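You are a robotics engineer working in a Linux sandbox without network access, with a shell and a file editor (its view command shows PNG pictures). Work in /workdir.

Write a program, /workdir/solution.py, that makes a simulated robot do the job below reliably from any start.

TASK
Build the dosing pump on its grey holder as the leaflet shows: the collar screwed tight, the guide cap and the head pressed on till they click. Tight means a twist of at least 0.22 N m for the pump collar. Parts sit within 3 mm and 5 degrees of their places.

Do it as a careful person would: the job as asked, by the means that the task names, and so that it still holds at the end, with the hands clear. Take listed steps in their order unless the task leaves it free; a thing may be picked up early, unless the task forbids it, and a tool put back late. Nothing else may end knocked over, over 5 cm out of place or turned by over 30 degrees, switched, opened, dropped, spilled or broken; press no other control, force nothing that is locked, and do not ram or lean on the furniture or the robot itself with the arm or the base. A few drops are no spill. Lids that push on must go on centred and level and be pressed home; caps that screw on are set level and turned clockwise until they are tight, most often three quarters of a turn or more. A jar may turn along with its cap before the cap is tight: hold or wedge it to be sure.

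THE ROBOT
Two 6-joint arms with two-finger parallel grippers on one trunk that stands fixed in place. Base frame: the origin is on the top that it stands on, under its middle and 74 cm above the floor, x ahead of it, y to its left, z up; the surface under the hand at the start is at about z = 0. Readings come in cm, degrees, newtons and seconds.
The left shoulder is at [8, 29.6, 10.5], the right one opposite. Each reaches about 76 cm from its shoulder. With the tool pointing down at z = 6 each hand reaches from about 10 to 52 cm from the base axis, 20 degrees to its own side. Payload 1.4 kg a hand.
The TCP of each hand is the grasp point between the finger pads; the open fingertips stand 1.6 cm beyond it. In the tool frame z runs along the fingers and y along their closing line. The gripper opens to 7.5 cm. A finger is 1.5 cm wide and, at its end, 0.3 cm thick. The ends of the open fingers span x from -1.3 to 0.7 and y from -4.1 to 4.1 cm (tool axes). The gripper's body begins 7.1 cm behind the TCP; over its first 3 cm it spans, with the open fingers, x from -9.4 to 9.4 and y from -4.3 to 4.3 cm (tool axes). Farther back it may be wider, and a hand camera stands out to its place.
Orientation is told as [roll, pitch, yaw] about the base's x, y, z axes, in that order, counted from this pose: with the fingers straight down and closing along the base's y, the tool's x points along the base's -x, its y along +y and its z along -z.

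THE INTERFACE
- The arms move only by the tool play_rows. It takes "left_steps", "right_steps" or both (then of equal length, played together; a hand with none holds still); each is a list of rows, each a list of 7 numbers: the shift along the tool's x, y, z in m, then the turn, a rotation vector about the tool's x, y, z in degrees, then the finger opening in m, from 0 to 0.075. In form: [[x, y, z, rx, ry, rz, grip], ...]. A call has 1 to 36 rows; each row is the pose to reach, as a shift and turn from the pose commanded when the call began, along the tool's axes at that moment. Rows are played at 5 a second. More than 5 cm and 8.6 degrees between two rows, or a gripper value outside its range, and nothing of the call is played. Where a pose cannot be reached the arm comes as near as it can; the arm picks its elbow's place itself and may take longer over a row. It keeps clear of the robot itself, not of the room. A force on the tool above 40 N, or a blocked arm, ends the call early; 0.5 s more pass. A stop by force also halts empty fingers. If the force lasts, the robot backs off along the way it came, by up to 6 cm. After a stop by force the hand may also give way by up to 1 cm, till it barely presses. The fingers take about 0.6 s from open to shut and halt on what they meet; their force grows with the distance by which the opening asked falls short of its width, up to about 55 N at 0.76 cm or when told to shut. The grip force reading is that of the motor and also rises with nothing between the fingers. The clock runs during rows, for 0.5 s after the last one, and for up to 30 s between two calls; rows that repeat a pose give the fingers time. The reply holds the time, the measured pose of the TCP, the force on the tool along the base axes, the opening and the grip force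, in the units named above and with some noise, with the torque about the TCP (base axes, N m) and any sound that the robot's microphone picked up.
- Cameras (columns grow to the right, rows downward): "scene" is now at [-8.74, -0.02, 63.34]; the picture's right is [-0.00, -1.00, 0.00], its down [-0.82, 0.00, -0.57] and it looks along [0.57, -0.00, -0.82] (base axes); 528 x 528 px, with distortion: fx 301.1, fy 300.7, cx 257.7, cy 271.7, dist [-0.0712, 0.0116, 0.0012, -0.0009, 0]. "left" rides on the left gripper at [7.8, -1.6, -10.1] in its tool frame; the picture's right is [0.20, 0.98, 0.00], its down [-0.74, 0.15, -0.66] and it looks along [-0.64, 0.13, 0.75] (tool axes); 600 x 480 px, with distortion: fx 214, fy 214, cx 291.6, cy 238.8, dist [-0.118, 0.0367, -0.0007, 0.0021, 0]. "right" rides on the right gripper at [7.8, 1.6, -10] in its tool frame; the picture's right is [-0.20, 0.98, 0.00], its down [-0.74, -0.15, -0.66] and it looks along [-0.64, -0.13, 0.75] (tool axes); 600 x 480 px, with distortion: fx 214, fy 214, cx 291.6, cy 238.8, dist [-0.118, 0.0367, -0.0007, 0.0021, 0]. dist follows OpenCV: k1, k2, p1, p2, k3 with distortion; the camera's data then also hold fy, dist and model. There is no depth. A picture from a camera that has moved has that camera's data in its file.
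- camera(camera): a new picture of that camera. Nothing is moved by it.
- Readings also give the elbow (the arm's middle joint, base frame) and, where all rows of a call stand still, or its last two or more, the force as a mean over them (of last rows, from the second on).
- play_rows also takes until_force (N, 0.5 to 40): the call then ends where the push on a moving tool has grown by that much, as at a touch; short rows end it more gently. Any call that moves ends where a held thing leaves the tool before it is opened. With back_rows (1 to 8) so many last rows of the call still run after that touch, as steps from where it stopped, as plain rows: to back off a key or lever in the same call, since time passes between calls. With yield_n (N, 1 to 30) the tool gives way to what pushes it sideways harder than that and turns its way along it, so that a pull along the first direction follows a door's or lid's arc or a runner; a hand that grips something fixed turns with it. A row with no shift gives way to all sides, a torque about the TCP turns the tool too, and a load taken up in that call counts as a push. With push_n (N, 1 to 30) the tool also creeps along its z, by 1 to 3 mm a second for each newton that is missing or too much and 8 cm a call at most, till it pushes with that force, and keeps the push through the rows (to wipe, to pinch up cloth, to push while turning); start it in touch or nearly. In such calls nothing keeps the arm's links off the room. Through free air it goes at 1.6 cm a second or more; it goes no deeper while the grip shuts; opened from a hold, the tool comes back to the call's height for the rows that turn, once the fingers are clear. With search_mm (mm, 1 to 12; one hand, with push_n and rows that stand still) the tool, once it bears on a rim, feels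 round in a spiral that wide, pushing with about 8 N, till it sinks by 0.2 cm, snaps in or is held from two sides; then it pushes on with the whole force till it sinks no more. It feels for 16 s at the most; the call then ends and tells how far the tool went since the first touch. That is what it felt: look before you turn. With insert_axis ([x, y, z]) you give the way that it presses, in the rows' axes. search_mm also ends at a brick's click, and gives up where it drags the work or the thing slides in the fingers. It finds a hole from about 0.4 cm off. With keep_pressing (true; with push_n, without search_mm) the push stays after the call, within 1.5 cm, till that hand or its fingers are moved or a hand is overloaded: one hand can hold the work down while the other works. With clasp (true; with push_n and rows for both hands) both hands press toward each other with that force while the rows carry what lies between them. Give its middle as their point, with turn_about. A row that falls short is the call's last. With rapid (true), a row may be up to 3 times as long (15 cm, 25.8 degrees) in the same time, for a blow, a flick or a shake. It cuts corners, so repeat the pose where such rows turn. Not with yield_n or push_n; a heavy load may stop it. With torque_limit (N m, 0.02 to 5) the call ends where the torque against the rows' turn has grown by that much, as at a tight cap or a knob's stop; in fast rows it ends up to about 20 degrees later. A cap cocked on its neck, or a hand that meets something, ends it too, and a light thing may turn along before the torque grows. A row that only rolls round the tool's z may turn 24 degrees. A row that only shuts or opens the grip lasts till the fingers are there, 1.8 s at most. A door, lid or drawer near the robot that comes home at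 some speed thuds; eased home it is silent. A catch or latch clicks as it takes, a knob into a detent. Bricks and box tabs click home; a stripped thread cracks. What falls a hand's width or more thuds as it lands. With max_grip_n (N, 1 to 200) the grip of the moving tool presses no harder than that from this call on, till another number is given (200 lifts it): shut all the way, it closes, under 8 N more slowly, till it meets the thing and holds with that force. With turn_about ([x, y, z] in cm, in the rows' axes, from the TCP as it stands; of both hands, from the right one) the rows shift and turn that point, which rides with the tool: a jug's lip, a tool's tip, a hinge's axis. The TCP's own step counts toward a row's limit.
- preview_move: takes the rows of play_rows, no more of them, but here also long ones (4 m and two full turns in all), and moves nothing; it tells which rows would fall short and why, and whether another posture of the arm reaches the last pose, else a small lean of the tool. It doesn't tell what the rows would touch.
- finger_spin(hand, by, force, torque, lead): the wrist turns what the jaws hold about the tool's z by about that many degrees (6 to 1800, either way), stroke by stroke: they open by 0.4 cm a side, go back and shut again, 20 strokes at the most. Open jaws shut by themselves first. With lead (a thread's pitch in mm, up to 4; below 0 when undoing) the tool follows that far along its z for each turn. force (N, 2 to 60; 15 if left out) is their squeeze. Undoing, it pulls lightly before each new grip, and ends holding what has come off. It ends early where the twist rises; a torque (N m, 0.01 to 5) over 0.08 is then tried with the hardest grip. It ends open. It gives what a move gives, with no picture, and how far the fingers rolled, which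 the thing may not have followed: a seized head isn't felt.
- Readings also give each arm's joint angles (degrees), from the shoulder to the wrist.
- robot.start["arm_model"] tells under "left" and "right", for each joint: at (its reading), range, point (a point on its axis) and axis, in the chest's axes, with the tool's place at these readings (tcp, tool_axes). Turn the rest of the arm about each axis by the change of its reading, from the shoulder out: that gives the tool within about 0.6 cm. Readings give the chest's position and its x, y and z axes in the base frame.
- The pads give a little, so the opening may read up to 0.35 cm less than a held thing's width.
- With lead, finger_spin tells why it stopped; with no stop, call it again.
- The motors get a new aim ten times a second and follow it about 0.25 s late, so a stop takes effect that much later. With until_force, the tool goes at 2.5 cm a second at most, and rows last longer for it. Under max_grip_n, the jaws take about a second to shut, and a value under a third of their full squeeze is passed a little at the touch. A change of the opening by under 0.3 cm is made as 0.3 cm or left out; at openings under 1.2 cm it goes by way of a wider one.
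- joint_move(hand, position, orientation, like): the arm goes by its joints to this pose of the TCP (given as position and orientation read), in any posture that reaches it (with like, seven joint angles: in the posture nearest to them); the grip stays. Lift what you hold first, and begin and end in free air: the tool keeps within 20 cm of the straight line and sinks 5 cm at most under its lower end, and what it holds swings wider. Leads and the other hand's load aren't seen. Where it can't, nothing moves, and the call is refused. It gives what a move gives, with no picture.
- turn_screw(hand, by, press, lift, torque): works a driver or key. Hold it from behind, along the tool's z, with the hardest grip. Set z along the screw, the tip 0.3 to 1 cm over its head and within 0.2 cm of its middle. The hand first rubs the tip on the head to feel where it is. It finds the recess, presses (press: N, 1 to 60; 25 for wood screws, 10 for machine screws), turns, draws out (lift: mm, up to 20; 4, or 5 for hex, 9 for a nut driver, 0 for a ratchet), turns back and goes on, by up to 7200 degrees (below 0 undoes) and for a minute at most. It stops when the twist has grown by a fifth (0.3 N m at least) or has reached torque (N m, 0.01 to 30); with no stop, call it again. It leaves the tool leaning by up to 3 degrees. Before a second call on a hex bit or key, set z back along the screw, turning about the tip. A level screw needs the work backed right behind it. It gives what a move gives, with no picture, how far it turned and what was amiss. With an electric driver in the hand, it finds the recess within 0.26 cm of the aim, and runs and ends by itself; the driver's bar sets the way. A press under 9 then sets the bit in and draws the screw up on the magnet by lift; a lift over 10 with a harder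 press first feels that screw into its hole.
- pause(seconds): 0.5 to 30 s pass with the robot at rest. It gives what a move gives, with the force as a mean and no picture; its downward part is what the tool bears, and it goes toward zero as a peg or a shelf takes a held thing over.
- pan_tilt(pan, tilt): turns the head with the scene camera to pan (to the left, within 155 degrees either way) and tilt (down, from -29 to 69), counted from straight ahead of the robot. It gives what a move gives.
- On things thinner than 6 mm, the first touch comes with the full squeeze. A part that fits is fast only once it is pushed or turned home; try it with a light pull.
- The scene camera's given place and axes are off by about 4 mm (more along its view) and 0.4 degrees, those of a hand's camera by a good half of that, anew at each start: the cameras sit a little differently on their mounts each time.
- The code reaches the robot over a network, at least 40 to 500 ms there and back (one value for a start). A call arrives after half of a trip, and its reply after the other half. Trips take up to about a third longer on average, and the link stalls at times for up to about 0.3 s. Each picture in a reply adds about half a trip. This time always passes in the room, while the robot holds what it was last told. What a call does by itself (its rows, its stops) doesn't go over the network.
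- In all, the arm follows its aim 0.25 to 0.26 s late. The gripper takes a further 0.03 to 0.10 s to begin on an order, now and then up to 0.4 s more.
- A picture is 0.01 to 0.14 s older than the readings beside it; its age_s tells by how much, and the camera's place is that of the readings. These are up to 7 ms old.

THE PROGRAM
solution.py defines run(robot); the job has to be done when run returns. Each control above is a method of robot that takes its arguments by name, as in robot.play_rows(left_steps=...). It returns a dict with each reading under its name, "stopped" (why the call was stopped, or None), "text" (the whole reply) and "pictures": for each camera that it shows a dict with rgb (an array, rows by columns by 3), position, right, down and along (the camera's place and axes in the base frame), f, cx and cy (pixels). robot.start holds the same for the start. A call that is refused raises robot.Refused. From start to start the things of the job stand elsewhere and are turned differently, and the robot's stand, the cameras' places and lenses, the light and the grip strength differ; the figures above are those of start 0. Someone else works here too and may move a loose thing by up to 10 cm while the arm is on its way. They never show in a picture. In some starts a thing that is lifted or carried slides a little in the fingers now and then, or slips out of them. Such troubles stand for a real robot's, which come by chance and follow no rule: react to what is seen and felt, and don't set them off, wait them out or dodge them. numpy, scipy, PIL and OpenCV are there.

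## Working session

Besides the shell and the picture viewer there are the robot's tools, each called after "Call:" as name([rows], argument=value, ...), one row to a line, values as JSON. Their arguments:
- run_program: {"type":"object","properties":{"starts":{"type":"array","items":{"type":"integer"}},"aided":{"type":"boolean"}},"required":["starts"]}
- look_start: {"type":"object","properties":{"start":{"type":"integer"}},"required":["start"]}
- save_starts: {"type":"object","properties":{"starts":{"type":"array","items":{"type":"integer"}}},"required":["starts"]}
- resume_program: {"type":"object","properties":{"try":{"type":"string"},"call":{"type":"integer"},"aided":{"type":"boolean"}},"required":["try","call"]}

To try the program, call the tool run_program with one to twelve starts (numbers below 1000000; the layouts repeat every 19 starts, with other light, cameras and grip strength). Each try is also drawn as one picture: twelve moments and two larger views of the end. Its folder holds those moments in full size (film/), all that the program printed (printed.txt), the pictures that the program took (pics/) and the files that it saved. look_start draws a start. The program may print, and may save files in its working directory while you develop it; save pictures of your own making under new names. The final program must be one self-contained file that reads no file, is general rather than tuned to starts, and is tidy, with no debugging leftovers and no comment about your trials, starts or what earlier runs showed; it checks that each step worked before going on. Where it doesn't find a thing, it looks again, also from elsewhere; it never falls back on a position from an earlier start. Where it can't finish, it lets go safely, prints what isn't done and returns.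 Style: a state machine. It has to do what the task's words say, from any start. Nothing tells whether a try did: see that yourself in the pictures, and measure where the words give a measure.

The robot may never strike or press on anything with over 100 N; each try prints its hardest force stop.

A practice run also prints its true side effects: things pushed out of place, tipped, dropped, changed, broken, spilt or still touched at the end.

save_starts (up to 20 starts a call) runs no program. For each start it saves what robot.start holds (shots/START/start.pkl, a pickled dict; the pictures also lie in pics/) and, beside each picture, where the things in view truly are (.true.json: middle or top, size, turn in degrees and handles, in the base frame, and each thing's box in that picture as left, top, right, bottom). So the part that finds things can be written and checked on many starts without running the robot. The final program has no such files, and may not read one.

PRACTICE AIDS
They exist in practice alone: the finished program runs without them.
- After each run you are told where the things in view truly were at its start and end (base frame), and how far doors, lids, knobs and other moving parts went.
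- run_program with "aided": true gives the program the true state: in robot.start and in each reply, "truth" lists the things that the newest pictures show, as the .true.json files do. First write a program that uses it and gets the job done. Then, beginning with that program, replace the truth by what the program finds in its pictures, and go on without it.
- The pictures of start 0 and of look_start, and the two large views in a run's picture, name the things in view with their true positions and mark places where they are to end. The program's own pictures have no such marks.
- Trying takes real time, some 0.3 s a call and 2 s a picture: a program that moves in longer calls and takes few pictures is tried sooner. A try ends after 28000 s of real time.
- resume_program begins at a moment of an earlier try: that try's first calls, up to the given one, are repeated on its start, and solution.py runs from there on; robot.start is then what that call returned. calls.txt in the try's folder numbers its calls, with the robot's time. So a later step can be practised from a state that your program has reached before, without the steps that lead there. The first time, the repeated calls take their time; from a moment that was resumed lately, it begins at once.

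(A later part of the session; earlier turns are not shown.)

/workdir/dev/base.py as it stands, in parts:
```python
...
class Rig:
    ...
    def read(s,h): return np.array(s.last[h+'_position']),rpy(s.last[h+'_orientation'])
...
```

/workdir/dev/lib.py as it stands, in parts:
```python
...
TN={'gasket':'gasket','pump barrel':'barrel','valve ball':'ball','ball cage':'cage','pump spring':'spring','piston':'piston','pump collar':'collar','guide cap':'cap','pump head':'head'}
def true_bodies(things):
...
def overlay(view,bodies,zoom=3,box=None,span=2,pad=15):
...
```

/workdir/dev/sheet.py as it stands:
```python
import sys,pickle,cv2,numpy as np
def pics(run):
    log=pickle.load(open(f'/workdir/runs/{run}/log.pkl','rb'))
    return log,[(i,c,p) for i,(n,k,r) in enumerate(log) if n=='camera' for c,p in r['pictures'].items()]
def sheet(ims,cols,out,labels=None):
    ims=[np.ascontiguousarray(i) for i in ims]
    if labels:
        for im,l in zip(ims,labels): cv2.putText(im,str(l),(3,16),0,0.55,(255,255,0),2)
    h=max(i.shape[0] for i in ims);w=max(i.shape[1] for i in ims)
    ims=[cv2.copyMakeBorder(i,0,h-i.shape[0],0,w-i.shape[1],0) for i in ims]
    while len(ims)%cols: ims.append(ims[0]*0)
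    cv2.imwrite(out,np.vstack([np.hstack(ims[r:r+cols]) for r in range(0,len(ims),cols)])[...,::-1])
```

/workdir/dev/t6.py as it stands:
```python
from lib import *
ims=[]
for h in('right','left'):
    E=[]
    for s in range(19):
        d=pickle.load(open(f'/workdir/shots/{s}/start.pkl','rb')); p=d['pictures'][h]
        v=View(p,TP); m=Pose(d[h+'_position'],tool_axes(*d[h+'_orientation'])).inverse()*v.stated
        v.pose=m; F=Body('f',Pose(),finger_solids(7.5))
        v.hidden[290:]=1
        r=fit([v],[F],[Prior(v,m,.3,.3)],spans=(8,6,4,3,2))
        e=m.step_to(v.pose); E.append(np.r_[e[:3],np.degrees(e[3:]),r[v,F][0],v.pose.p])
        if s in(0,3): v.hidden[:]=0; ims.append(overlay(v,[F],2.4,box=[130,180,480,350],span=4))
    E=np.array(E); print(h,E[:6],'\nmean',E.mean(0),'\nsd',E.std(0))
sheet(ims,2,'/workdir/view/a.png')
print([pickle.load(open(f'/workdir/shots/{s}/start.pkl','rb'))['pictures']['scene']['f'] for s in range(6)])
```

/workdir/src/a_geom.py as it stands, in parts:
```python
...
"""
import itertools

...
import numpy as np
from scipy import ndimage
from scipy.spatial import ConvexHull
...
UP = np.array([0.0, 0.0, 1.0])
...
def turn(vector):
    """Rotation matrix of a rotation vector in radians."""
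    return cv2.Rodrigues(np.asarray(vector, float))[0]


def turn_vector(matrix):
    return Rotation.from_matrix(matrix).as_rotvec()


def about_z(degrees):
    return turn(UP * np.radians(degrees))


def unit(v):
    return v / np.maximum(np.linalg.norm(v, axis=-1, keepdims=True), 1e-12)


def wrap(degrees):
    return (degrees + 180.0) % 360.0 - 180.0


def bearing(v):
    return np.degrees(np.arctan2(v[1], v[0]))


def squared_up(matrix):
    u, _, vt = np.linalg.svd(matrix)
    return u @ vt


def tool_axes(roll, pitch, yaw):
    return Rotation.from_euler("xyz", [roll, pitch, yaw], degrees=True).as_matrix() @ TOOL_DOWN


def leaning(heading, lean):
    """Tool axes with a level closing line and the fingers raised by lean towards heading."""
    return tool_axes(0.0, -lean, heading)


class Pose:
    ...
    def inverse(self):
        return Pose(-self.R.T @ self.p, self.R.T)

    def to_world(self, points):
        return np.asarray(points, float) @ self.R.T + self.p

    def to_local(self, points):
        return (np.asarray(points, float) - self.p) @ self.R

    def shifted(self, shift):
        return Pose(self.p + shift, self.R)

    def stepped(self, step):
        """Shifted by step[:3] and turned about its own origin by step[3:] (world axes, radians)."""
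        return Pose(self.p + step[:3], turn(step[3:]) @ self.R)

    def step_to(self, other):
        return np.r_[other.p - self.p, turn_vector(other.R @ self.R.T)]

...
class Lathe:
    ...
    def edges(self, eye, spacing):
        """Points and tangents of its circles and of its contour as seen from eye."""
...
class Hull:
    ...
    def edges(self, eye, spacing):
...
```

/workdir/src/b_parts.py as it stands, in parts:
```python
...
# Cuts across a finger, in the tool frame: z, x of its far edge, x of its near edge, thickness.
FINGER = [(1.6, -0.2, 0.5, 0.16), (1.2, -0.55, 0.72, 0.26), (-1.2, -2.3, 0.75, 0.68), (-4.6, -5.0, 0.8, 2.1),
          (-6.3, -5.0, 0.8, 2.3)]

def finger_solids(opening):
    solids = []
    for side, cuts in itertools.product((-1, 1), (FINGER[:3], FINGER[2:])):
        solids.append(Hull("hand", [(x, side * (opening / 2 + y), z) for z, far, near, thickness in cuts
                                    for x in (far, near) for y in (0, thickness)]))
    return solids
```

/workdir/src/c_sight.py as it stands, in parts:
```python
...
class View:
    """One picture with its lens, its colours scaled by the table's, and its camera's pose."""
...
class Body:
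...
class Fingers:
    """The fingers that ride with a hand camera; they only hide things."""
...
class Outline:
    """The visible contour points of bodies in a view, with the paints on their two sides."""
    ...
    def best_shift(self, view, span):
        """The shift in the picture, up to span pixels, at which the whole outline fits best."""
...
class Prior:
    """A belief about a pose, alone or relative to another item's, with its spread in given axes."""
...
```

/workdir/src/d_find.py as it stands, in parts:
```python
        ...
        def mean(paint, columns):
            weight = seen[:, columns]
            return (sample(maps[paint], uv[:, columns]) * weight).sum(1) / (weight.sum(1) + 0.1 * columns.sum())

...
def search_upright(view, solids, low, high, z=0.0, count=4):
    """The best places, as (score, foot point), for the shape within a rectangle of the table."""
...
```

```bash
cd /workdir; cat > src/e_arms.py <<'E'


# ---------------------------------------------------------------- the arms

TABLE_POINTS = np.array(list(itertools.product(np.arange(10, 50, 1.5), np.arange(-32, 30, 1.5), [0.0])))


class Setback(Exception):
    """A step did not go as planned."""


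class Link:
    """The robot and its newest readings."""

    def __init__(self, robot):
        self.robot, self.reading = robot, robot.start

    def call(self, control, **arguments):
        try:
            reply = getattr(self.robot, control)(**arguments)
        except self.robot.Refused as refusal:
            raise Setback(f"{control} was refused: {refusal}") from refusal
        if "left_position" in reply:
            self.reading = reply
        return reply

    def view(self, camera):
        return View(self.call("camera", camera=camera)["pictures"][camera], TABLE_POINTS)


class Chain:
    """The joints of one arm as the robot's own model gives them."""

    def __init__(self, model, chest):
        self.used = [i for i, (low, high) in enumerate(model["range"]) if high > low]
        self.zero, self.range = (np.array(model[key])[self.used] for key in ("at", "range"))
        self.points = np.array(model["point"])[self.used] + chest
        self.axes = unit(np.array(model["axis"])[self.used])
        self.end = Pose(np.add(model["tcp"], chest), squared_up(np.transpose(model["tool_axes"])))

    def frames(self, q):
        """The tool's pose, and a point and the axis of each joint."""
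        link, points, axes = Pose(), [], []
        for angle, point, axis in zip(np.radians(q - self.zero), self.points, self.axes):
            points.append(link.to_world(point))
            axes.append(link.R @ axis)
            rotation = turn(axis * angle)
            link = link * Pose(point - rotation @ point, rotation)
        return link * self.end, np.array(points), np.array(axes)

    def tool(self, q):
        return self.frames(q)[0]

    def jacobian(self, q):
        tool, points, axes = self.frames(q)
        return tool, np.vstack([np.cross(axes, tool.p - points).T, axes.T])

    def solve(self, pose, seed=None):
        """Joint angles that give the pose, whatever their ranges; None if there are none."""
        if seed is None:
            swing = bearing(pose.p - self.points[0]) - bearing(self.end.p - self.points[0])
            seed = self.zero + np.eye(6)[0] * self.axes[0, 2] * wrap(swing)
        q, weights = np.array(seed, float), np.array([1, 1, 1, 20, 20, 20.0])
        for _ in range(25):
            tool, jacobian = self.jacobian(q)
            miss, jacobian = tool.step_to(pose) * weights, jacobian * weights[:, None]
            if np.linalg.norm(miss) < 2e-3:
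                return q
            step = np.linalg.solve(jacobian.T @ jacobian + 0.5 * np.eye(6), jacobian.T @ miss)
            q += np.degrees(step * min(1, 0.5 / np.abs(step).max()))
        return None


def eased(count):
    """Shares of a way, for so many rows, that begin and end gently."""
    t = np.arange(1, count + 1) / count
    return (t + t * t * (3 - 2 * t)) / 2


class Arm:
    """One arm with its camera. Poses are true ones, as far as pictures have corrected the readings."""

    FRICTION = np.array([0.4, 0.95, 0.95, 1.0, 0.5, 0.6])
    STIFFNESS = np.array([80.0, 80.0, 80.0, 10.0, 10.0, 10.0])
    WIDEST = 7.5

    def __init__(self, link, hand):
        self.link, self.hand = link, hand
        start = link.reading
        self.chain = Chain(start["arm_model"][hand], start["chest position"])
        self.offsets, self.base_shift, self.drift = np.zeros(6), np.zeros(3), np.zeros(6)
        self.lead_up, self.lead_down = self.FRICTION.copy(), -self.FRICTION
        self.command, self.grip = self.read_pose, self.opening
        self.q = self.chain.solve(self.command, self.chain.zero)
        self.stated_mount = self.mount = self.command.inverse() * View(start["pictures"][hand], TABLE_POINTS).stated

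    @property
    def read_pose(self):
        return Pose(self.link.reading[f"{self.hand}_position"], tool_axes(*self.link.reading[f"{self.hand}_orientation"]))

    @property
    def opening(self):
        return self.link.reading[f"{self.hand}_opening"]

    @property
    def pose(self):
        return self.pose_at(self.q)

    def pose_at(self, q):
        return self.chain.tool(q + self.offsets).shifted(self.base_shift).stepped(self.drift)

    def joints_for(self, pose, seed=None, margin=2.5):
        """The joint readings at a pose, or None if it is out of reach."""
        q = self.chain.solve(pose.stepped(-self.drift).shifted(-self.base_shift), seed)
        if q is None:
            return None
        q -= self.offsets
        return q if (np.abs(q - self.chain.range.mean(1)) < np.ptp(self.chain.range, axis=1) / 2 - margin).all() else None

    def heading_to(self, point):
        return bearing(point - self.chain.points[0])

    def look(self):
        view = self.link.view(self.hand)
        self.q = view.joints = self.chain.solve(view.stated * self.stated_mount.inverse(), self.q)
        view.pose = self.pose * self.mount
        view.fingers = Fingers(view, self.mount, self.opening)
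        return view

    def trust(self, view):
        """Take over where a fitted picture says that the hand is."""
        self.drift = np.zeros(6)
        self.drift = self.pose_at(view.joints).step_to(view.pose * self.mount.inverse())

    def calibrate(self, views, landmark):
        """Find the joints' offsets from pictures that were fitted to a landmark."""
        def misses(x):
            self.offsets, self.base_shift = x[:6], x[6:]
            rows = [x / np.r_[np.full(6, 3.0), 0.5, 0.5, 0.15]]
            for view in views:
                error = self.pose_at(view.joints) * self.mount * view.pose.inverse()
                rows += [(error.to_world(landmark) - landmark) / 0.12, np.degrees(turn_vector(error.R)) / 0.35]
            return np.concatenate(rows)

        self.drift = np.zeros(6)
        return np.abs(misses(least_squares(misses, np.zeros(9), loss="soft_l1", diff_step=1e-3, x_scale=1.0).x)).max()

    def command_with(self, control, **arguments):
        """Run a control that leaves the command wherever the tool has come to be."""
        reply = self.link.call(control, **arguments)
        self.command = self.read_pose
        self.q = self.chain.solve(self.command, self.q)
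        return reply

    def play(self, aims, **options):
        """Play rows through the aims, which are poses as the robot reads them."""
        for first in range(0, len(aims), 36):
            chunk = aims[first:first + 36]
            steps = [self.command.inverse() * aim for aim in chunk]
            rows = [np.r_[s.p / 100, np.degrees(turn_vector(s.R)), self.grip / 100].tolist() for s in steps]
            reply = self.command_with("play_rows", **{f"{self.hand}_steps": rows}, **options)
            if reply["stopped"] or "out of reach" in reply["text"]:
                break
            self.command = chunk[-1]
        return reply

    def follow(self, path, hold=2, load=None, **options):
        """Move through joint readings, each command leading its joint by what friction takes.

        load is a force, in newtons, that the tool is to put on what it touches at the end.
        """
        here, way, aims = self.q, np.zeros(6), []
        lead = np.clip(self.chain.solve(self.command, here) - here, self.lead_down, self.lead_up)
        for q in path:
            moved = np.abs(q - here) > 0.12
            way, here = np.where(moved, np.sign(q - here), way), np.where(moved, q, here)
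            lead = np.where(moved, np.where(way > 0, self.lead_up, self.lead_down), lead)
            aims.append(here + lead)
        if load is not None:
            aims.append(aims[-1] + np.degrees(self.chain.jacobian(here)[1][:3].T @ load / 100 / self.STIFFNESS))
        reply = self.play(self._spaced(aims) + [self.chain.tool(aims[-1])] * hold, **options)
        if load is None and not options and not reply["stopped"]:
            self._learn(way, aims[-1] - self.q)
        return reply

    def _spaced(self, aims):
        poses, last = [], self.chain.solve(self.command, self.q)
        for q in aims:
            step = self.chain.tool(last).step_to(self.chain.tool(q))
            count = int(max(np.linalg.norm(step[:3]) / 4.6, np.degrees(np.linalg.norm(step[3:])) / 8.0)) + 1
            poses += [self.chain.tool(last + (q - last) * (i + 1) / count) for i in range(count)]
            last = q
        return poses

    def _learn(self, way, lag):
        usual = np.clip(lag * way, 0.2 * self.FRICTION, 2 * self.FRICTION) * way
        self.lead_up += np.where(way > 0, 0.5 * (usual - self.lead_up), 0)
        self.lead_down += np.where(way < 0, 0.5 * (usual - self.lead_down), 0)

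    def line(self, goal, pace):
        """Joint readings along the straight way to a pose, pace cm apart."""
        start, q, path = self.pose, self.q, []
        step = start.step_to(goal)
        length = max(np.linalg.norm(step[:3]), np.degrees(np.linalg.norm(step[3:])) / 4)
        for share in eased(int(length / pace) + 2):
            q = self.joints_for(start.stepped(step * share), q, margin=1.2)
            if q is None:
                raise Setback(f"the {self.hand} hand cannot reach {np.round(goal.p)}")
            path.append(q)
        return path

    def slide(self, goal, pace=1.5, **options):
        return self.follow(self.line(goal, pace), **options)

    def set_grip(self, opening, force=None):
        self.grip = float(np.clip(opening, 0.0, self.WIDEST))
        return self.play([self.command] * 2, **({"max_grip_n": force} if force else {}))
E
cat > src/f_bench.py <<'E'


# ---------------------------------------------------------------- the bench and ways across it

# Cuts across a finger up to its heel, and the gripper's body with its camera, in the tool frame.
FINGER_ROOM = np.array(FINGER[:4] + [(-6.0, -9.2, 0.9, 2.3), (-7.1, -9.4, 0.9, 2.3)])[::-1]
BODY_POINTS = np.array(list(itertools.product(np.linspace(-9.4, 9.4, 11), np.linspace(-4.3, 4.3, 6), (-7.1, -10, -13))))


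def hand_points(opening):
    points = []
    for z in np.linspace(1.6, -7.1, 12):
        far, near, thickness = (np.interp(z, FINGER_ROOM[:, 0], FINGER_ROOM[:, i]) for i in (1, 2, 3))
        across = np.linspace(far, near, int(near - far) + 2)
        points += [(x, side * (opening / 2 + y), z) for x in across for side in (-1, 1) for y in (0, thickness)]
    return np.vstack([points, BODY_POINTS])


def surface_points(body):
    """Points all over a body, in its own frame."""
    return np.vstack([s.frame.to_world(s.edges(np.array([70.0, 50.0, 9.0]), 1.2)[0]) for s in body.solids])


class Post:
    """An upright obstacle: a rectangle with rounded corners, from the table up to a height."""

    def __init__(self, centre, top, radius=0.0, half=(0.0, 0.0), yaw=0.0):
        self.frame, self.top = Pose(np.r_[centre[:2], 0.0], about_z(yaw)), top
        self.radius, self.half = radius, np.array(half)

    def distance(self, points):
        local = self.frame.to_local(points)
        out = np.abs(local[..., :2]) - self.half
        side = np.linalg.norm(np.maximum(out, 0), axis=-1) + np.minimum(out.max(-1), 0) - self.radius
        above = local[..., 2] - self.top
        return np.where((side > 0) & (above > 0), np.hypot(side, above), np.maximum(side, above))


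class Wall:
    """A leaning sheet, given by a point of its foot and the way that it faces."""

    def __init__(self, foot, facing):
        self.foot, self.facing = foot, facing

    def distance(self, points):
        return (points - self.foot) @ self.facing


def posts_of(body):
    """Posts that enclose a body, one for each of its solids."""
    posts = []
    for solid in body.solids:
        frame = body.pose * solid.frame
        if isinstance(solid, Hull):
            low, high = solid.corners.min(0), solid.corners.max(0)
            posts.append(Post(frame.to_world((low + high) / 2), frame.p[2] + high[2], 0, (high - low)[:2] / 2, frame.yaw))
        elif isinstance(solid, Ball):
            posts.append(Post(frame.p, frame.p[2] + solid.radius, solid.radius))
        else:
            radius, length = solid.a.max(0)
            a, b = frame.to_world([UP * solid.a[:, 1].min(), UP * length])
            top = max(a[2], b[2]) + radius * np.sin(np.radians(frame.tilt))
            posts.append(Post((a + b) / 2, top, radius, (np.linalg.norm((b - a)[:2]) / 2, 0), bearing(b - a)))
    return posts


class Bench:
    """What stands where."""

    def __init__(self):
        self.holder = self.tray = None
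        self.built, self.loose, self.others = [], {}, []

    @property
    def fixed(self):
        return [body for body in (self.holder, self.tray) if body] + self.built

    def obstacles(self, without=None):
        bodies = self.fixed + [body for body in self.loose.values() if body is not without]
        return [post for body in bodies for post in posts_of(body)] + self.others


def clearance(points, obstacles):
    return min(obstacle.distance(points).min() for obstacle in obstacles)


def sweep(arm, start, end):
    """Joint readings along the direct way between two postures."""
    step = arm.pose_at(start).step_to(arm.pose_at(end))
    rows = max(np.linalg.norm(step[:3]) / 3.0, np.degrees(np.linalg.norm(step[3:])) / 5.5, np.abs(end - start).max() / 7)
    return [start + (end - start) * share for share in eased(int(rows) + 2)]


def raised(arm, pose, height):
    """The posture above a pose at some height, leaning the tool as far as that takes."""
    heading = bearing(-pose.R[:, 0])
    spot = np.r_[pose.p[:2], max(height, pose.p[2])]
    radial = arm.heading_to(spot)
    for axes in [pose.R] + [leaning(h, lean) for h in (heading, radial) for lean in (20, 28, 36, 44)]:
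        q = arm.joints_for(Pose(spot, axes), margin=4.0)
        if q is not None:
            return q
    return None


def route(arm, goal, points, obstacles):
    """The simplest way to a pose on which the given points of the tool frame keep clear."""
    end = arm.joints_for(goal)
    if end is None:
        raise Setback(f"the {arm.hand} hand cannot reach {np.round(goal.p)}")

    def room(path):
        cloud = np.array([arm.pose_at(q).to_world(points) for q in path])
        return min(clearance(cloud, obstacles), cloud[..., 2].min())

    wanted = min(2.5, 0.8 * room([arm.q, end]))
    ways = []
    for height in (0, 12, 16, 20, 24):
        up, over = raised(arm, arm.pose, height), raised(arm, goal, height)
        for stops in ([up], [over], [up, over]) if height else ([],):
            if all(q is not None for q in stops):
                stops = [arm.q] + stops + [end]
                path = [q for a, b in zip(stops, stops[1:]) if np.abs(b - a).max() > 0.5 for q in sweep(arm, a, b)]
                path = path or [end]
                ways.append((room(path), path))
                if ways[-1][0] >= wanted:
                    return path
    return max(ways, key=lambda way: way[0])[1]
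E
sed -i 's/^from scipy import ndimage/from scipy import ndimage\nfrom scipy.optimize import least_squares/' src/a_geom.py
python - <<'E'
import re
p='/workdir/src/b_parts.py'; s=open(p).read()
s=s.replace('''FINGER = [(1.6, -0.2, 0.5, 0.16), (1.2, -0.55, 0.72, 0.26), (-1.2, -2.3, 0.75, 0.68), (-4.6, -5.0, 0.8, 2.1),
          (-6.3, -5.0, 0.8, 2.3)]''','''FINGER = [(1.68, -0.25, 0.45, 0.16), (1.28, -0.6, 0.67, 0.26), (-1.12, -2.37, 0.68, 0.68), (-4.52, -5.1, 0.69, 2.1),
          (-6.22, -5.1, 0.68, 2.3)]''')
open(p,'w').write(s)
E
cd dev; python t6.py | grep -A1 mean
```

```text
mean [  0.01   0.05   0.11   0.01  -0.36   0.04   0.85   7.84   1.67 -10.  ] 
sd [0.22 0.13 0.23 0.12 0.12 0.08 0.06 0.21 0.14 0.23]
--
mean [  0.14   0.01  -0.12  -0.24  -0.34  -0.01   0.87   7.93  -1.64 -10.16] 
sd [0.17 0.17 0.21 0.12 0.08 0.09 0.04 0.16 0.19 0.21]
```

```bash
cd /workdir; cat > src/g_plan.py <<'E'


# ---------------------------------------------------------------- the steps and their grasps

class Step(NamedTuple):
    part: str
    width: float    # across the place where the fingers take it
    tip: float      # height of the fingertips over its foot
    squeeze: float  # newtons
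    entry: float    # height of its foot when it meets what is built so far
    seat: float     # height of its foot when it is let go


STEPS = [
    Step("gasket", 4.9, -0.12, 3, RIM, RIM + 0.1),
    Step("barrel", 3.52, 7.05, 25, 8.3, 1.76),
    Step("ball", 1.6, 0.25, 15, 10.1, 10.1),
    Step("cage", 2.95, 0.95, 15, 10.1, 9.35),
    Step("spring", 2.6, 1.7, 10, 10.1, 8.7),
    Step("piston", 1.3, 5.4, 25, 10.1, 8.2),
    Step("collar", 5.68, 0.75, 25, 15.7, 7.1),
    Step("cap", 4.2, 0.3, 40, 15.7, 9.1),
    Step("head", 3.96, 1.3, 40, 15.7, 14.2),
]
PINCH = np.array([0.05, 0.0, 1.15])
TIP_CORNERS = np.array([(x, 0.0, z) for z, far, near, _ in FINGER[:2] for x in (far, near)])
LOOK_HEIGHT = 4.5


def grasp_pose(foot, tip, heading, lean):
    """The tool's pose with its fingers beside an upright part, their tips so far over its foot."""
    axes = leaning(heading, lean)
    overhang = -((TIP_CORNERS - PINCH) @ axes[2]).min()
    return Pose(foot + UP * (tip + overhang) - axes @ PINCH, axes)


class Grasp(NamedTuple):
    arm: Arm
    heading: float
    lean: float
    opening: float

    def pose(self, step, foot):
        return grasp_pose(foot, step.tip, self.heading, self.lean)


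def grasps(arms, step, body, obstacles):
    """The grasps that reach a standing part and keep clear of the rest, the best first."""
    options = []
    for arm, swing, lean, spare in itertools.product(arms, range(-105, 106, 15), range(2, 43, 5), (2.2, 1.2)):
        grasp = Grasp(arm, arm.heading_to(body.pose.p) + swing, lean, min(step.width + spare, Arm.WIDEST))
        points = grasp.pose(step, body.pose.p).to_world(hand_points(grasp.opening))
        room = min(clearance(points, obstacles), points[-len(BODY_POINTS):, 2].min())
        reach = np.linalg.norm((body.pose.p - arm.chain.points[0])[:2])
        cost = abs(swing) / 60 + abs(lean - 20) / 15 + max(reach - 32, 0) / 10 - spare / 2 + 3 * max(1.5 - room, 0) ** 2
        if room > 0.1:
            options.append((cost, grasp))
    for _, grasp in sorted(options, key=lambda option: option[0]):
        tool = grasp.pose(step, body.pose.p)
        if all(grasp.arm.joints_for(tool.shifted(UP * z), margin=4.0) is not None for z in (0, LOOK_HEIGHT)):
            yield grasp
E
cat > src/h_job.py <<'E'


# ---------------------------------------------------------------- the job

class Job:
    """The state machine. Each state is a method that returns the next one."""

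    def __init__(self, robot):
        self.link = Link(robot)
        self.arms = [Arm(self.link, hand) for hand in ("left", "right")]
        self.bench = Bench()
        self.todo = list(STEPS)
        self.grasp = self.held = self.in_hand = None

    @property
    def step(self):
        return self.todo[0]

    @property
    def arm(self):
        return self.grasp.arm

    @property
    def watcher(self):
        return next(arm for arm in self.arms if arm is not self.arm)

    def on_axis(self, height):
        return np.r_[self.bench.holder.pose.p[:2], height]

    # -- moves that several states use

    def travel(self, arm, goal):
        points = hand_points(max(arm.opening, arm.grip))
        if self.held and arm is self.arm:
            points = np.vstack([points, self.in_hand.to_world(surface_points(self.held))])
        reply = arm.follow(route(arm, goal, points, self.bench.obstacles()))
        if reply["stopped"]:
            raise Setback(f"the {arm.hand} arm was stopped: {reply['stopped']}")

    def park(self, arm):
        goal = Pose(arm.chain.points[0] * [1, 1, 0] + [18, 0, 24], leaning(0, 30))
        if np.linalg.norm(arm.pose.p - goal.p) > 4:
            self.travel(arm, goal)

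    def face_holder(self, arm, back, height, lean, aside=0.0):
        heading = arm.heading_to(self.bench.holder.pose.p)
        spot = self.on_axis(height) + about_z(heading) @ [-back, aside, 0]
        self.travel(arm, Pose(spot, leaning(arm.heading_to(spot), lean)))

    def sight_holder(self, arm, span):
        view = arm.look()
        bodies = self.bench.fixed + [view.fingers]
        shift = Outline(view, bodies).best_shift(view, span)
        shifts = {(view, body): shift for body in self.bench.fixed}
        support = fit([view], bodies, [Prior(view, view.pose, 1.5, 3.0)], (8, 6, 4, 3, 2, 2), shifts)
        return view, support[view, self.bench.holder][0]

    def measure_held(self):
        """Where the held part is, from both hands' pictures."""
        views = [self.arm.look(), self.watcher.look()]
        self.held.pose = self.arm.pose * self.in_hand
        camera = self.arm.mount.inverse()
        priors = [Prior(view, view.pose, 0.3, 0.5) for view in views]
        priors.append(Prior(self.held, camera * self.in_hand, (0.4, 0.12, 0.4), (1.5, 3.0, 3.0), camera.R, views[0]))
        bodies = self.bench.fixed + [self.held] + [view.fingers for view in views]
        support = fit(views, bodies, priors, (6, 4, 3, 2, 2))
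        self.arm.trust(views[0])
        self.watcher.trust(views[1])
        self.in_hand = self.arm.pose.inverse() * self.held.pose
        return [support[view, self.held][0] for view in views]

    def tool_for(self, foot):
        """The tool's pose that stands the held part upright with its foot at a point."""
        part = self.arm.pose * self.in_hand
        upright = turn(np.cross(part.R[:, 2], UP)) @ part.R
        if self.step.part == "head":
            upright = about_z(self.bench.holder.pose.yaw - 90)
        return Pose(foot, upright) * self.in_hand.inverse()

    def pump_poses(self, grasp, body):
        """The tool's poses over the pump and at the seat, if this grasp reaches them."""
        heading = grasp.arm.heading_to(self.bench.holder.pose.p)
        if self.step.part == "head":
            heading = grasp.heading + self.bench.holder.pose.yaw - 90 - body.pose.yaw
            if abs(abs(wrap(body.pose.yaw - grasp.heading)) - 90) < 42:
                return None
        turned = grasp._replace(heading=heading)
        poses = [turned.pose(self.step, self.on_axis(z)) for z in (self.step.entry + 2.5, self.step.seat)]
        return poses if all(grasp.arm.joints_for(pose, margin=4.0) is not None for pose in poses) else None

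    # -- states

    def start(self):
        for arm in self.arms:
            self.park(arm)
        return self.survey

    def calibrate(self):
        for arm in self.arms:
            view = arm.look()
            view.pose, view.hidden[int(0.6 * view.size[1]):] = arm.mount, 1
            fingers = Body("fingers", Pose(), finger_solids(arm.opening))
            shifts = {(view, fingers): Outline(view, [fingers]).best_shift(view, 12)}
            fit([view], [fingers], [Prior(view, arm.mount, 0.3, 0.25)], (4, 3, 2, 2), shifts)
            arm.mount, views = view.pose, []
            for place in ((14, 20, 22), (12, 15, 5, 7), (4, 14, 12), (10, 15, 22, -8)):
                self.face_holder(arm, *place)
                view, share = self.sight_holder(arm, 12 if views else 44)
                if share > 0.45:
                    views.append(view)
                    arm.calibrate(views, self.on_axis(3.0))
            self.park(arm)
        return self.find

    def approach(self):
        body = self.bench.loose[self.step.part]
        options = grasps(self.arms, self.step, body, self.bench.obstacles(body))
        self.grasp = next((grasp for grasp in options if self.pump_poses(grasp, body)), None)
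        if self.grasp is None:
            raise Setback("no grasp")
        self.park(self.watcher)
        self.arm.grip = self.grasp.opening
        self.travel(self.arm, self.grasp.pose(self.step, body.pose.p).shifted(UP * LOOK_HEIGHT))
        return self.pick

    def sight_part(self, body, span):
        view = self.arm.look()
        bodies = [body, view.fingers]
        level = Pose(body.pose.p, body.pose.R)
        shifts = {(view, body): Outline(view, bodies).best_shift(view, span)}
        support = fit([view], bodies, [Prior(body, level, (1.5, 1.5, 0.15), (0.5, 0.5, 10))], (4, 3, 2, 2), shifts)
        return support[view, body][0]

    def pick(self):
        arm, body = self.arm, self.bench.loose[self.step.part]
        for height, span in ((2.0, 24), (0.8, 8), (0.0, 6)):
            if self.sight_part(body, span) < 0.3:
                raise Setback("not there")
            arm.slide(self.grasp.pose(self.step, body.pose.p).shifted(UP * height), 0.8)
        self.sight_part(body, 4)
        self.in_hand = arm.pose.inverse() * body.pose
        self.in_hand.p[1] -= self.in_hand.to_world(UP * self.step.tip)[1]
        arm.set_grip(0, self.step.squeeze)
        arm.slide(arm.pose.shifted(UP * LOOK_HEIGHT))
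        if abs(arm.opening - self.step.width) > 0.6:
            raise Setback("missed")
        self.held = self.bench.loose.pop(self.step.part)
        return self.carry

    def carry(self):
        self.travel(self.arm, self.pump_poses(self.grasp, self.held)[0])
        self.face_holder(self.watcher, 15, max(self.step.entry + 7, 17), 18)
        return self.align

    def align(self):
        for gap in (1.5, 0.8, 0.45, 0.4, 0.35, 0.3, 0.3):
            self.measure_held()
            miss = self.held.pose.p - self.on_axis(self.step.entry)
            if miss[2] < 0.7 and np.linalg.norm(miss[:2]) < 0.07:
                break
            self.arm.slide(self.tool_for(self.on_axis(self.step.entry + gap)), 0.5)
        return self.insert

    def insert(self):
        self.arm.slide(self.tool_for(self.on_axis(self.step.seat)), 0.4)
        self.measure_held()
        return {"collar": self.screw, "cap": self.press, "head": self.press}.get(self.step.part, self.let_go)

    def screw(self):
        return None

    def press(self):
        return None

    def let_go(self):
        arm = self.arm
        arm.set_grip(self.step.width + 1.2)
        arm.slide(arm.pose.shifted(UP * 3.0))
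        return self.check

    def check(self):
        body, self.held = self.held, None
        if self.step.part not in ("ball", "cage", "spring"):
            body.pose = Pose(self.on_axis(self.step.seat), about_z(body.pose.yaw))
            views = [self.arm.look(), self.watcher.look()]
            priors = [Prior(view, view.pose, 0.3, 0.5) for view in views] + [Prior(body, body.pose, 0.3, (3, 3, 5))]
            fit(views, self.bench.fixed + [body] + [view.fingers for view in views], priors, (5, 4, 3, 2, 2))
            self.bench.built.append(body)
        self.todo.pop(0)
        return self.find if self.todo else None
E
sed -i 's/^import itertools/import itertools\nfrom typing import NamedTuple/' src/a_geom.py
cat > dev/harness.py <<'E'
"""dev wrapper: logs calls, fits; checkpoints at each state; optional truth for finding"""
import lib, pickle, os, time, traceback, copy
from lib import *
class Proxy:
    def __init__(s,robot,n=0): s.r=robot; s.start=robot.start; s.Refused=robot.Refused; s.n=n; s.log=[]; s.truth={}; s.note(robot.start)
    def note(s,r):
        for t in r.get('truth') or []:
            if t['name']!='leaflet' or t['centre'][1]<40: s.truth[t['name']]=t
    def __getattr__(s,name):
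        def f(**k):
            r=getattr(s.r,name)(**k); s.n+=1; s.note(r)
            s.log.append((s.n,name,k,{a:b for a,b in r.items() if a not in('truth',)}))
            extra=[l for l in r['text'].split('\n') if l.split(':')[0] not in KNOWN and 'joints allow' not in l and l!='taken']
            if r['stopped'] or extra: print(f'   [{s.n} {name}]',r['stopped'],extra)
            return r
        return f
KNOWN={'time_s','chest position','chest axes','head pan, tilt'}|{h+'_'+k for h in('left','right') for k in('position','orientation','force','ft_torque','opening','finger_force','joint angles','elbow')}
G={'px':None,'k':0,'state':'','draw':True,'job':None}
_fit=lib.fit
def fit_logged(views,bodies,priors,*a,**k):
    sup=_fit(views,bodies,priors,*a,**k)
    if G['draw']:
        t=time.process_time(); os.makedirs('fits',exist_ok=True); G['k']+=1
        ims=[overlay(v,bodies,420,span=2) for v in views]
        lab=[' '.join(f'{b.name[:4]}{sup[v,b][0]*100:.0f}' for b in bodies if (v,b) in sup and sup[v,b][1]) for v in views]
        sheet(ims,len(ims),f"fits/{G['px'].n:04d}_{G['state']}_{G['k']}.jpg",lab)
    return sup
lib.fit=fit_logged
def wrap_method(cls,name,after):
    f=getattr(cls,name)
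    def g(self,*a,**k):
        r=f(self,*a,**k); after(self,r,*a,**k); return r
    g.__name__=name; setattr(cls,name,g)
def true_of(name):
    n={v:k for k,v in TN.items()}[name]; t=G['px'].truth.get(n)
    return t and f"true {t['centre']} tilt {t['tilt']} z {t['foot_top_z']}"+(f" yaw {t['yaw']}" if name=='head' else '')
def save_job(job,state):
    r=job.link.robot; rd=job.link.reading; job.link.robot=None; job.link.reading={k:v for k,v in rd.items() if k!='pictures'}
    os.makedirs('ck',exist_ok=True); pickle.dump((job,state,G['px'].truth),open(f"ck/{G['px'].n}.pkl",'wb')); job.link.robot=r; job.link.reading=rd
def drive(robot,resume=None,stop=None,state=None,setup=None):
    if resume:
        run,n=resume; px=Proxy(robot,n); job,name,truth=pickle.load(open(glob.glob(f'/workdir/runs/{run}*/ck/{n}.pkl')[0],'rb')); job.link.robot=px
        px.truth={**truth,**px.truth}; name=state or name
    else:
        px=Proxy(robot); job=lib.Job(px); name='start'
    G['px']=px; G['job']=job
    if setup: setup(job)
    try:
        while name:
            G['state']=name+'_'+(job.todo[0].part if job.todo else ''); save_job(job,name)
            print(f"== {px.n} t={job.link.reading['time_s']} cpu={time.process_time():.0f} {G['state']}")
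            if stop and stop(job,name): break
            nxt=job.advance(getattr(job,name)) if hasattr(job,'advance') else getattr(job,name)()
            name=nxt.__name__ if nxt else None
    except Exception: print(traceback.format_exc()[-1500:])
    finally: pickle.dump(px.log,open('log.pkl','wb'))
    return job
def truth_finder():
    def survey(self):
        v=self.link.view('scene'); T=G['px'].truth
        f=search_upright(v,SHAPES['holder'][:2],(15,-20),(50,20))[0][1]
        self.bench.holder=H=Body('holder',Pose(f)); self.bench.tray=Tr=Body('tray',Pose(f+[3,12.55,0]))
        lib.fit([v],[H,Tr],[Prior(b,b.pose,(1,1,.01),(.01,.01,3)) for b in(H,Tr)],(3,2,2,2))
        print('holder',H.pose.p,H.pose.yaw,'tray',Tr.pose.p-H.pose.p,Tr.pose.yaw)
        self.bench.loose=true_bodies(T.values())
        for n,t in T.items():
            if n=='leaflet':
                d=about_z(t['yaw']+90)[:,0]; self.bench.others.append(Wall(np.r_[t['centre'][:2],0]-d*9.65,unit(-d+UP*.4)))
            elif n not in TN: self.bench.others.append(Post(t['centre'],t['foot_top_z'][1],max(t['size'][:2])/2))
        return self.calibrate
    def find(self):
        for a in self.arms: self.park(a)
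        self.link.view('scene'); B=true_bodies(G['px'].truth.values()); self.bench.loose[self.step.part]=B[self.step.part]
        return self.approach
    lib.Job.survey=survey; lib.Job.find=find
def verbose():
    J=lib.Job
    wrap_method(J,'measure_held',lambda s,r:print('  held',s.held.pose.p-s.on_axis(0),f'tilt {s.held.pose.tilt:.1f} yaw {s.held.pose.yaw:.0f} sup',np.array(r),'in',s.in_hand.p,f'o {s.arm.opening}','F',s.link.reading[s.arm.hand+'_force'],true_of(s.held.name)))
    wrap_method(J,'sight_part',lambda s,r,b,*a:print('  part',b.pose.p,f'sup {r:.2f} toolerr',s.arm.pose.p-s.grasp.pose(s.step,b.pose.p).p,true_of(b.name)))
    wrap_method(J,'approach',lambda s,r:s.grasp and print('  grasp',s.arm.hand,np.array(s.grasp[1:]),'radial',round(s.arm.heading_to(s.arm.pose.p))))
    wrap_method(lib.Arm,'calibrate',lambda s,r,*a:print('  cal',s.hand,s.offsets,s.base_shift,f'max {r:.1f}','mount',s.mount.p-s.stated_mount.p))
    wrap_method(lib.Arm,'set_grip',lambda s,r,*a:print('  grip',a,s.opening,s.link.reading[s.hand+'_finger_force']))
    wrap_method(lib.Arm,'slide',lambda s,r,g,*a,**k:print('     slide err',s.pose.p-g.p))
E
cat > solution.py <<'E'
import sys
sys.path.insert(0,'/workdir/dev')
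from harness import *
def run(robot):
    truth_finder(); verbose()
    drive(robot,stop=lambda j,n:n=='find' and j.step.part=='ball')
E
cd dev; python -c "import harness"
```

```text
(no output)
```

Call:
run_program(starts=[4], aided=true)

```text
start 4: the program ran to its end; ended at 0 s after 0 calls; force stops 0; side effects: none; picture: runs/008_start4/film.png
truly, at the start (base frame, cm): gasket middle [38.7, 12.5, 1.9], turned -90.0 degrees; pump barrel middle [21.9, 5.8, 4.2], turned -36.0 degrees; valve ball middle [42.7, 17.9, 0.8], turned 176.0 degrees; ball cage middle [49.9, 21.1, 0.9], turned 158.0 degrees; pump spring middle [23.1, -0.9, 1.5], turned 117.0 degrees; piston middle [47.1, 3.7, 3.8], turned 70.0 degrees; pump collar middle [36.8, -25.5, 1.1], turned 90.0 degrees; guide cap middle [47.3, -26.0, 1.0], turned 104.0 degrees; pump head middle [37.9, -13.9, 1.5], turned 24.0 degrees; blue dish soap bottle middle [41.0, 35.0, 6.9], turned -83.0 degrees; green screw cap middle [30.5, 36.0, 1.8], turned -90.0 degrees; blue nozzle middle [27.5, 42.0, 0.9], turned -90.0 degrees; yellow nozzle middle [28.5, 48.0, 0.9], turned -90.0 degrees; leaflet middle [62.0, -5.0, 13.3], turned -91.0 degrees; green dust cover middle [27.5, 55.0, 1.3], turned -90.0 degrees; leaflet middle [61.9, 59.0, 13.3], turned -90.0 degrees
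truly, at the end (base frame, cm): gasket middle [38.7, 12.5, 1.9], turned -90.0 degrees; pump barrel middle [21.9, 5.8, 4.2], turned -36.0 degrees; valve ball middle [42.7, 17.9, 0.8], turned 176.0 degrees; ball cage middle [49.9, 21.1, 0.9], turned 158.0 degrees; pump spring middle [23.1, -0.9, 1.5], turned 117.0 degrees; piston middle [47.1, 3.7, 3.8], turned 70.0 degrees; pump collar middle [36.8, -25.5, 1.1], turned 90.0 degrees; guide cap middle [47.3, -26.0, 1.0], turned 104.0 degrees; pump head middle [37.9, -13.9, 1.5], turned 24.0 degrees; blue dish soap bottle middle [41.0, 35.0, 6.9], turned -83.0 degrees; green screw cap middle [30.5, 36.0, 1.8], turned -90.0 degrees; blue nozzle middle [27.5, 42.0, 0.9], turned -90.0 degrees; yellow nozzle middle [28.5, 48.0, 0.9], turned -90.0 degrees; leaflet middle [62.0, -5.0, 13.3], turned -91.0 degrees; green dust cover middle [27.5, 55.0, 1.3], turned -90.0 degrees; leaflet middle [61.9, 59.0, 13.3], turned -90.0 degrees
== 0 t=0.0 cpu=1 start_gasket
Traceback (most recent call last):
  File "/workdir/dev/harness.py", line 53, in drive
    nxt=job.advance(getattr(job,name)) if hasattr(job,'advance') else getattr(job,name)()
                                                                      ~~~~~~~~~~~~~~~~~^^
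  File "/workdir/src/h_job.py", line 95, in start
    self.park(arm)
    ~~~~~~~~~^^^^^
  File "/workdir/src/h_job.py", line 43, in park
    self.travel(arm, goal)
    ~~~~~~~~~~~^^^^^^^^^^^
  File "/workdir/src/h_job.py", line 36, in travel
    reply = arm.follow(route(arm, goal, points, self.bench.obstacles()))
                       ~~~~~^^^^^^^^^^^^^^^^^^^^^^^^^^^^^^^^^^^^^^^^^^^
  File "/workdir/src/f_bench.py", line 116, in route
    wanted = min(2.5, 0.8 * room([arm.q, end]))
                            ~~~~^^^^^^^^^^^^^^
  File "/workdir/src/f_bench.py", line 114, in room
    return min(clearance(cloud, obstacles), cloud[..., 2].min())
               ~~~~~~~~~^^^^^^^^^^^^^^^^^^
  File "/workdir/src/f_bench.py", line 84, in clearance
    return min(obstacle.distance(points).min() for obstacle in obstacles)
ValueError: min() iterable argument is empty
```

```bash
cd /workdir; python - <<'E'
p='/workdir/src/f_bench.py'; s=open(p).read()
s=s.replace("return min(obstacle.distance(points).min() for obstacle in obstacles)","return min((obstacle.distance(points).min() for obstacle in obstacles), default=np.inf)")
open(p,'w').write(s)
E
```

```text
(no output)
```

Call:
run_program(starts=[4], aided=true)

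```text
start 4: the program ran to its end; ended at 59 s after 34 calls; force stops 0; side effects: none; picture: runs/009_start4/film.png
truly, at the start (base frame, cm): gasket middle [38.7, 12.5, 1.9], turned -90.0 degrees; pump barrel middle [21.9, 5.8, 4.2], turned -36.0 degrees; valve ball middle [42.7, 17.9, 0.8], turned 176.0 degrees; ball cage middle [49.9, 21.1, 0.9], turned 158.0 degrees; pump spring middle [23.1, -0.9, 1.5], turned 117.0 degrees; piston middle [47.1, 3.7, 3.8], turned 70.0 degrees; pump collar middle [36.8, -25.5, 1.1], turned 90.0 degrees; guide cap middle [47.3, -26.0, 1.0], turned 104.0 degrees; pump head middle [37.9, -13.9, 1.5], turned 24.0 degrees; blue dish soap bottle middle [41.0, 35.0, 6.9], turned -83.0 degrees; green screw cap middle [30.5, 36.0, 1.8], turned -90.0 degrees; blue nozzle middle [27.5, 42.0, 0.9], turned -90.0 degrees; yellow nozzle middle [28.5, 48.0, 0.9], turned -90.0 degrees; leaflet middle [62.0, -5.0, 13.3], turned -91.0 degrees; green dust cover middle [27.5, 55.0, 1.3], turned -90.0 degrees; leaflet middle [61.9, 59.0, 13.3], turned -90.0 degrees
truly, at the end (base frame, cm): gasket middle [39.0, 13.0, 1.9], turned -87.0 degrees; pump barrel middle [21.9, 5.8, 4.2], turned -36.0 degrees; valve ball middle [42.7, 17.9, 0.8], turned 176.0 degrees; ball cage middle [49.9, 21.1, 0.9], turned 158.0 degrees; pump spring middle [23.1, -0.9, 1.5], turned 117.0 degrees; piston middle [47.1, 3.7, 3.8], turned 70.0 degrees; pump collar middle [36.8, -25.5, 1.1], turned 90.0 degrees; guide cap middle [47.3, -26.0, 1.0], turned 104.0 degrees; pump head middle [37.9, -13.9, 1.5], turned 24.0 degrees; blue dish soap bottle middle [41.0, 35.0, 6.9], turned -83.0 degrees; green screw cap middle [30.5, 36.0, 1.8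], turned -90.0 degrees; leaflet middle [62.0, -5.0, 13.3], turned -91.0 degrees; blue nozzle middle [27.5, 42.0, 0.9], turned -90.0 degrees
 0.02 -0.01] max 0.6 mount [-0.06 -0.11  0.38]
   [17 play_rows] None ['left_mean force: [0.46, -0.99, -1.6]', 'right_mean force: [-1.57, -3.14, -2.68]']
  cal right [ 0.67  0.09  0.23  0.1   1.51 -0.29] [-0.38  0.06 -0.02] max 1.2 mount [-0.06 -0.11  0.38]
   [19 play_rows] None ['left_mean force: [0.55, -0.9, -2.07]', 'right_mean force: [-3.17, -3.03, -2.35]']
  cal right [ 0.91  0.17  0.19  0.04  1.53 -0.17] [-0.3  -0.05 -0.03] max 1.6 mount [-0.06 -0.11  0.38]
   [21 play_rows] None ['left_mean force: [0.4, -0.9, -1.72]', 'right_mean force: [2.37, 2.11, 1.83]']
  cal right [ 0.75 -0.04  0.36 -0.02  1.4  -0.44] [-0.35 -0.01 -0.02] max 1.9 mount [-0.06 -0.11  0.38]
   [23 play_rows] None ['left_mean force: [0.62, -0.92, -1.47]', 'right_mean force: [-0.49, 0.76, -2.33]']
== 23 t=38.2 cpu=4 find_gasket
== 24 t=38.2 cpu=4 approach_gasket
   [25 play_rows] None ['left_mean force: [0.77, 0.22, 1.4]', 'right_mean force: [0.15, 1.26, -1.81]']
  grasp left [-28.18  22.     7.1 ] radial -28
== 25 t=43.1 cpu=5 pick_gasket
  part [38.09 12.41  1.66] sup 0.90 toolerr [ 0.41 -0.    4.61] true [38.7, 12.5, 1.9] tilt 0 z [1.7, 2.1]
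   [27 play_rows] None ['left_mean force: [0.55, 0.3, 2.18]', 'right_mean force: [0.19, 1.12, -1.79]']
     slide err [ 0.12 -0.02  0.09]
  part [38.09 12.37  1.59] sup 0.90 toolerr [0.07 0.02 2.14] true [38.7, 12.5, 1.9] tilt 0 z [1.7, 2.1]
   [29 play_rows] None ['left_mean force: [0.21, 0.35, 1.78]', 'right_mean force: [0.55, 1.09, -1.96]']
     slide err [ 0.05 -0.03  0.12]
  part [38.1  12.36  1.58] sup 0.83 toolerr [-0.   -0.01  0.91] true [38.7, 12.5, 1.9] tilt 0 z [1.7, 2.1]
   [31 play_rows] None ['left_mean force: [0.5, 0.66, 2.04]', 'right_mean force: [0.27, 0.69, -1.19]']
     slide err [0.01 0.01 0.1 ]
  part [38.06 12.35  1.57] sup 0.84 toolerr [-0.05  0.01  0.06] true [38.7, 12.5, 1.9] tilt 0 z [1.7, 2.1]
   [33 play_rows] None ['left_mean force: [-0.48, 1.73, 3.4]', 'right_mean force: [0.16, 0.77, -1.31]']
  grip (0, 3) 5.3 4.6
   [34 play_rows] None ['left_mean force: [-0.13, 0.64, -1.71]', 'right_mean force: [0.19, 0.99, -1.27]']
     slide err [-0.2   0.06 -0.52]
Traceback (most recent call last):
  File "/workdir/dev/harness.py", line 53, in drive
    nxt=job.advance(getattr(job,name)) if hasattr(job,'advance') else getattr(job,name)()
                                                                      ~~~~~~~~~~~~~~~~~^^
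  File "/workdir/src/h_job.py", line 146, in pick
    raise Setback("missed")
lib.Setback: missed
```

```bash
cd /workdir; python - <<'E'
p='/workdir/dev/harness.py'; s=open(p).read()
s=s.replace("'joint angles','elbow')","'joint angles','elbow','mean force')")
s+='''
'''
open(p,'w').write(s)
E
cat > dev/fs.py <<'E'
import sys,glob,cv2
from sheet import sheet
run,lo,hi=sys.argv[1],int(sys.argv[2]),int(sys.argv[3]); cols=int(sys.argv[4]) if len(sys.argv)>4 else 4
fs=[f for f in sorted(glob.glob(f'/workdir/runs/{run}*/fits/*.jpg')) if lo<=int(f.split('/')[-1][:4])<=hi]
ims=[cv2.imread(f)[...,::-1].copy() for f in fs]
for im,f in zip(ims,fs): cv2.putText(im,f.split('/')[-1][:-4],(3,im.shape[0]-6),0,.5,(255,255,0),2)
sheet(ims,cols,'/workdir/view/a.png')
E
grep -v "play_rows" runs/009_start4/printed.txt | head -14; cd dev; python fs.py 009 0 40
```

```text
== 0 t=0.0 cpu=1 start_gasket
== 2 t=5.9 cpu=1 survey_gasket
holder [32.79 -0.26  0.  ] -0.3668099024061123 tray [ 3.09 12.46 -0.  ] -0.2623525032054081
== 3 t=5.9 cpu=1 calibrate_gasket
  cal left [ 0.   -0.48  1.19 -0.45  0.65  1.61] [-0.13 -0.01 -0.01] max 0.5 mount [-0.07  0.06  0.09]
  cal left [ 0.49 -2.48  2.86 -0.38  1.06  1.97] [ 0.3  -0.59 -0.01] max 1.2 mount [-0.07  0.06  0.09]
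  cal left [-0.23 -1.22  1.73 -0.24  0.71  1.37] [-0.08 -0.5  -0.02] max 2.3 mount [-0.07  0.06  0.09]
  cal left [-0.16 -1.35  2.   -0.33  0.76  1.45] [-0.01 -0.52 -0.01] max 2.3 mount [-0.07  0.06  0.09]
  cal right [ 1.37 -0.75  0.99 -0.06  1.79  0.08] [-0.16  0.02 -0.01] max 0.6 mount [-0.06 -0.11  0.38]
  cal right [ 0.67  0.09  0.23  0.1   1.51 -0.29] [-0.38  0.06 -0.02] max 1.2 mount [-0.06 -0.11  0.38]
  cal right [ 0.91  0.17  0.19  0.04  1.53 -0.17] [-0.3  -0.05 -0.03] max 1.6 mount [-0.06 -0.11  0.38]
  cal right [ 0.75 -0.04  0.36 -0.02  1.4  -0.44] [-0.35 -0.01 -0.02] max 1.9 mount [-0.06 -0.11  0.38]
== 23 t=38.2 cpu=4 find_gasket
== 24 t=38.2 cpu=4 approach_gasket
```

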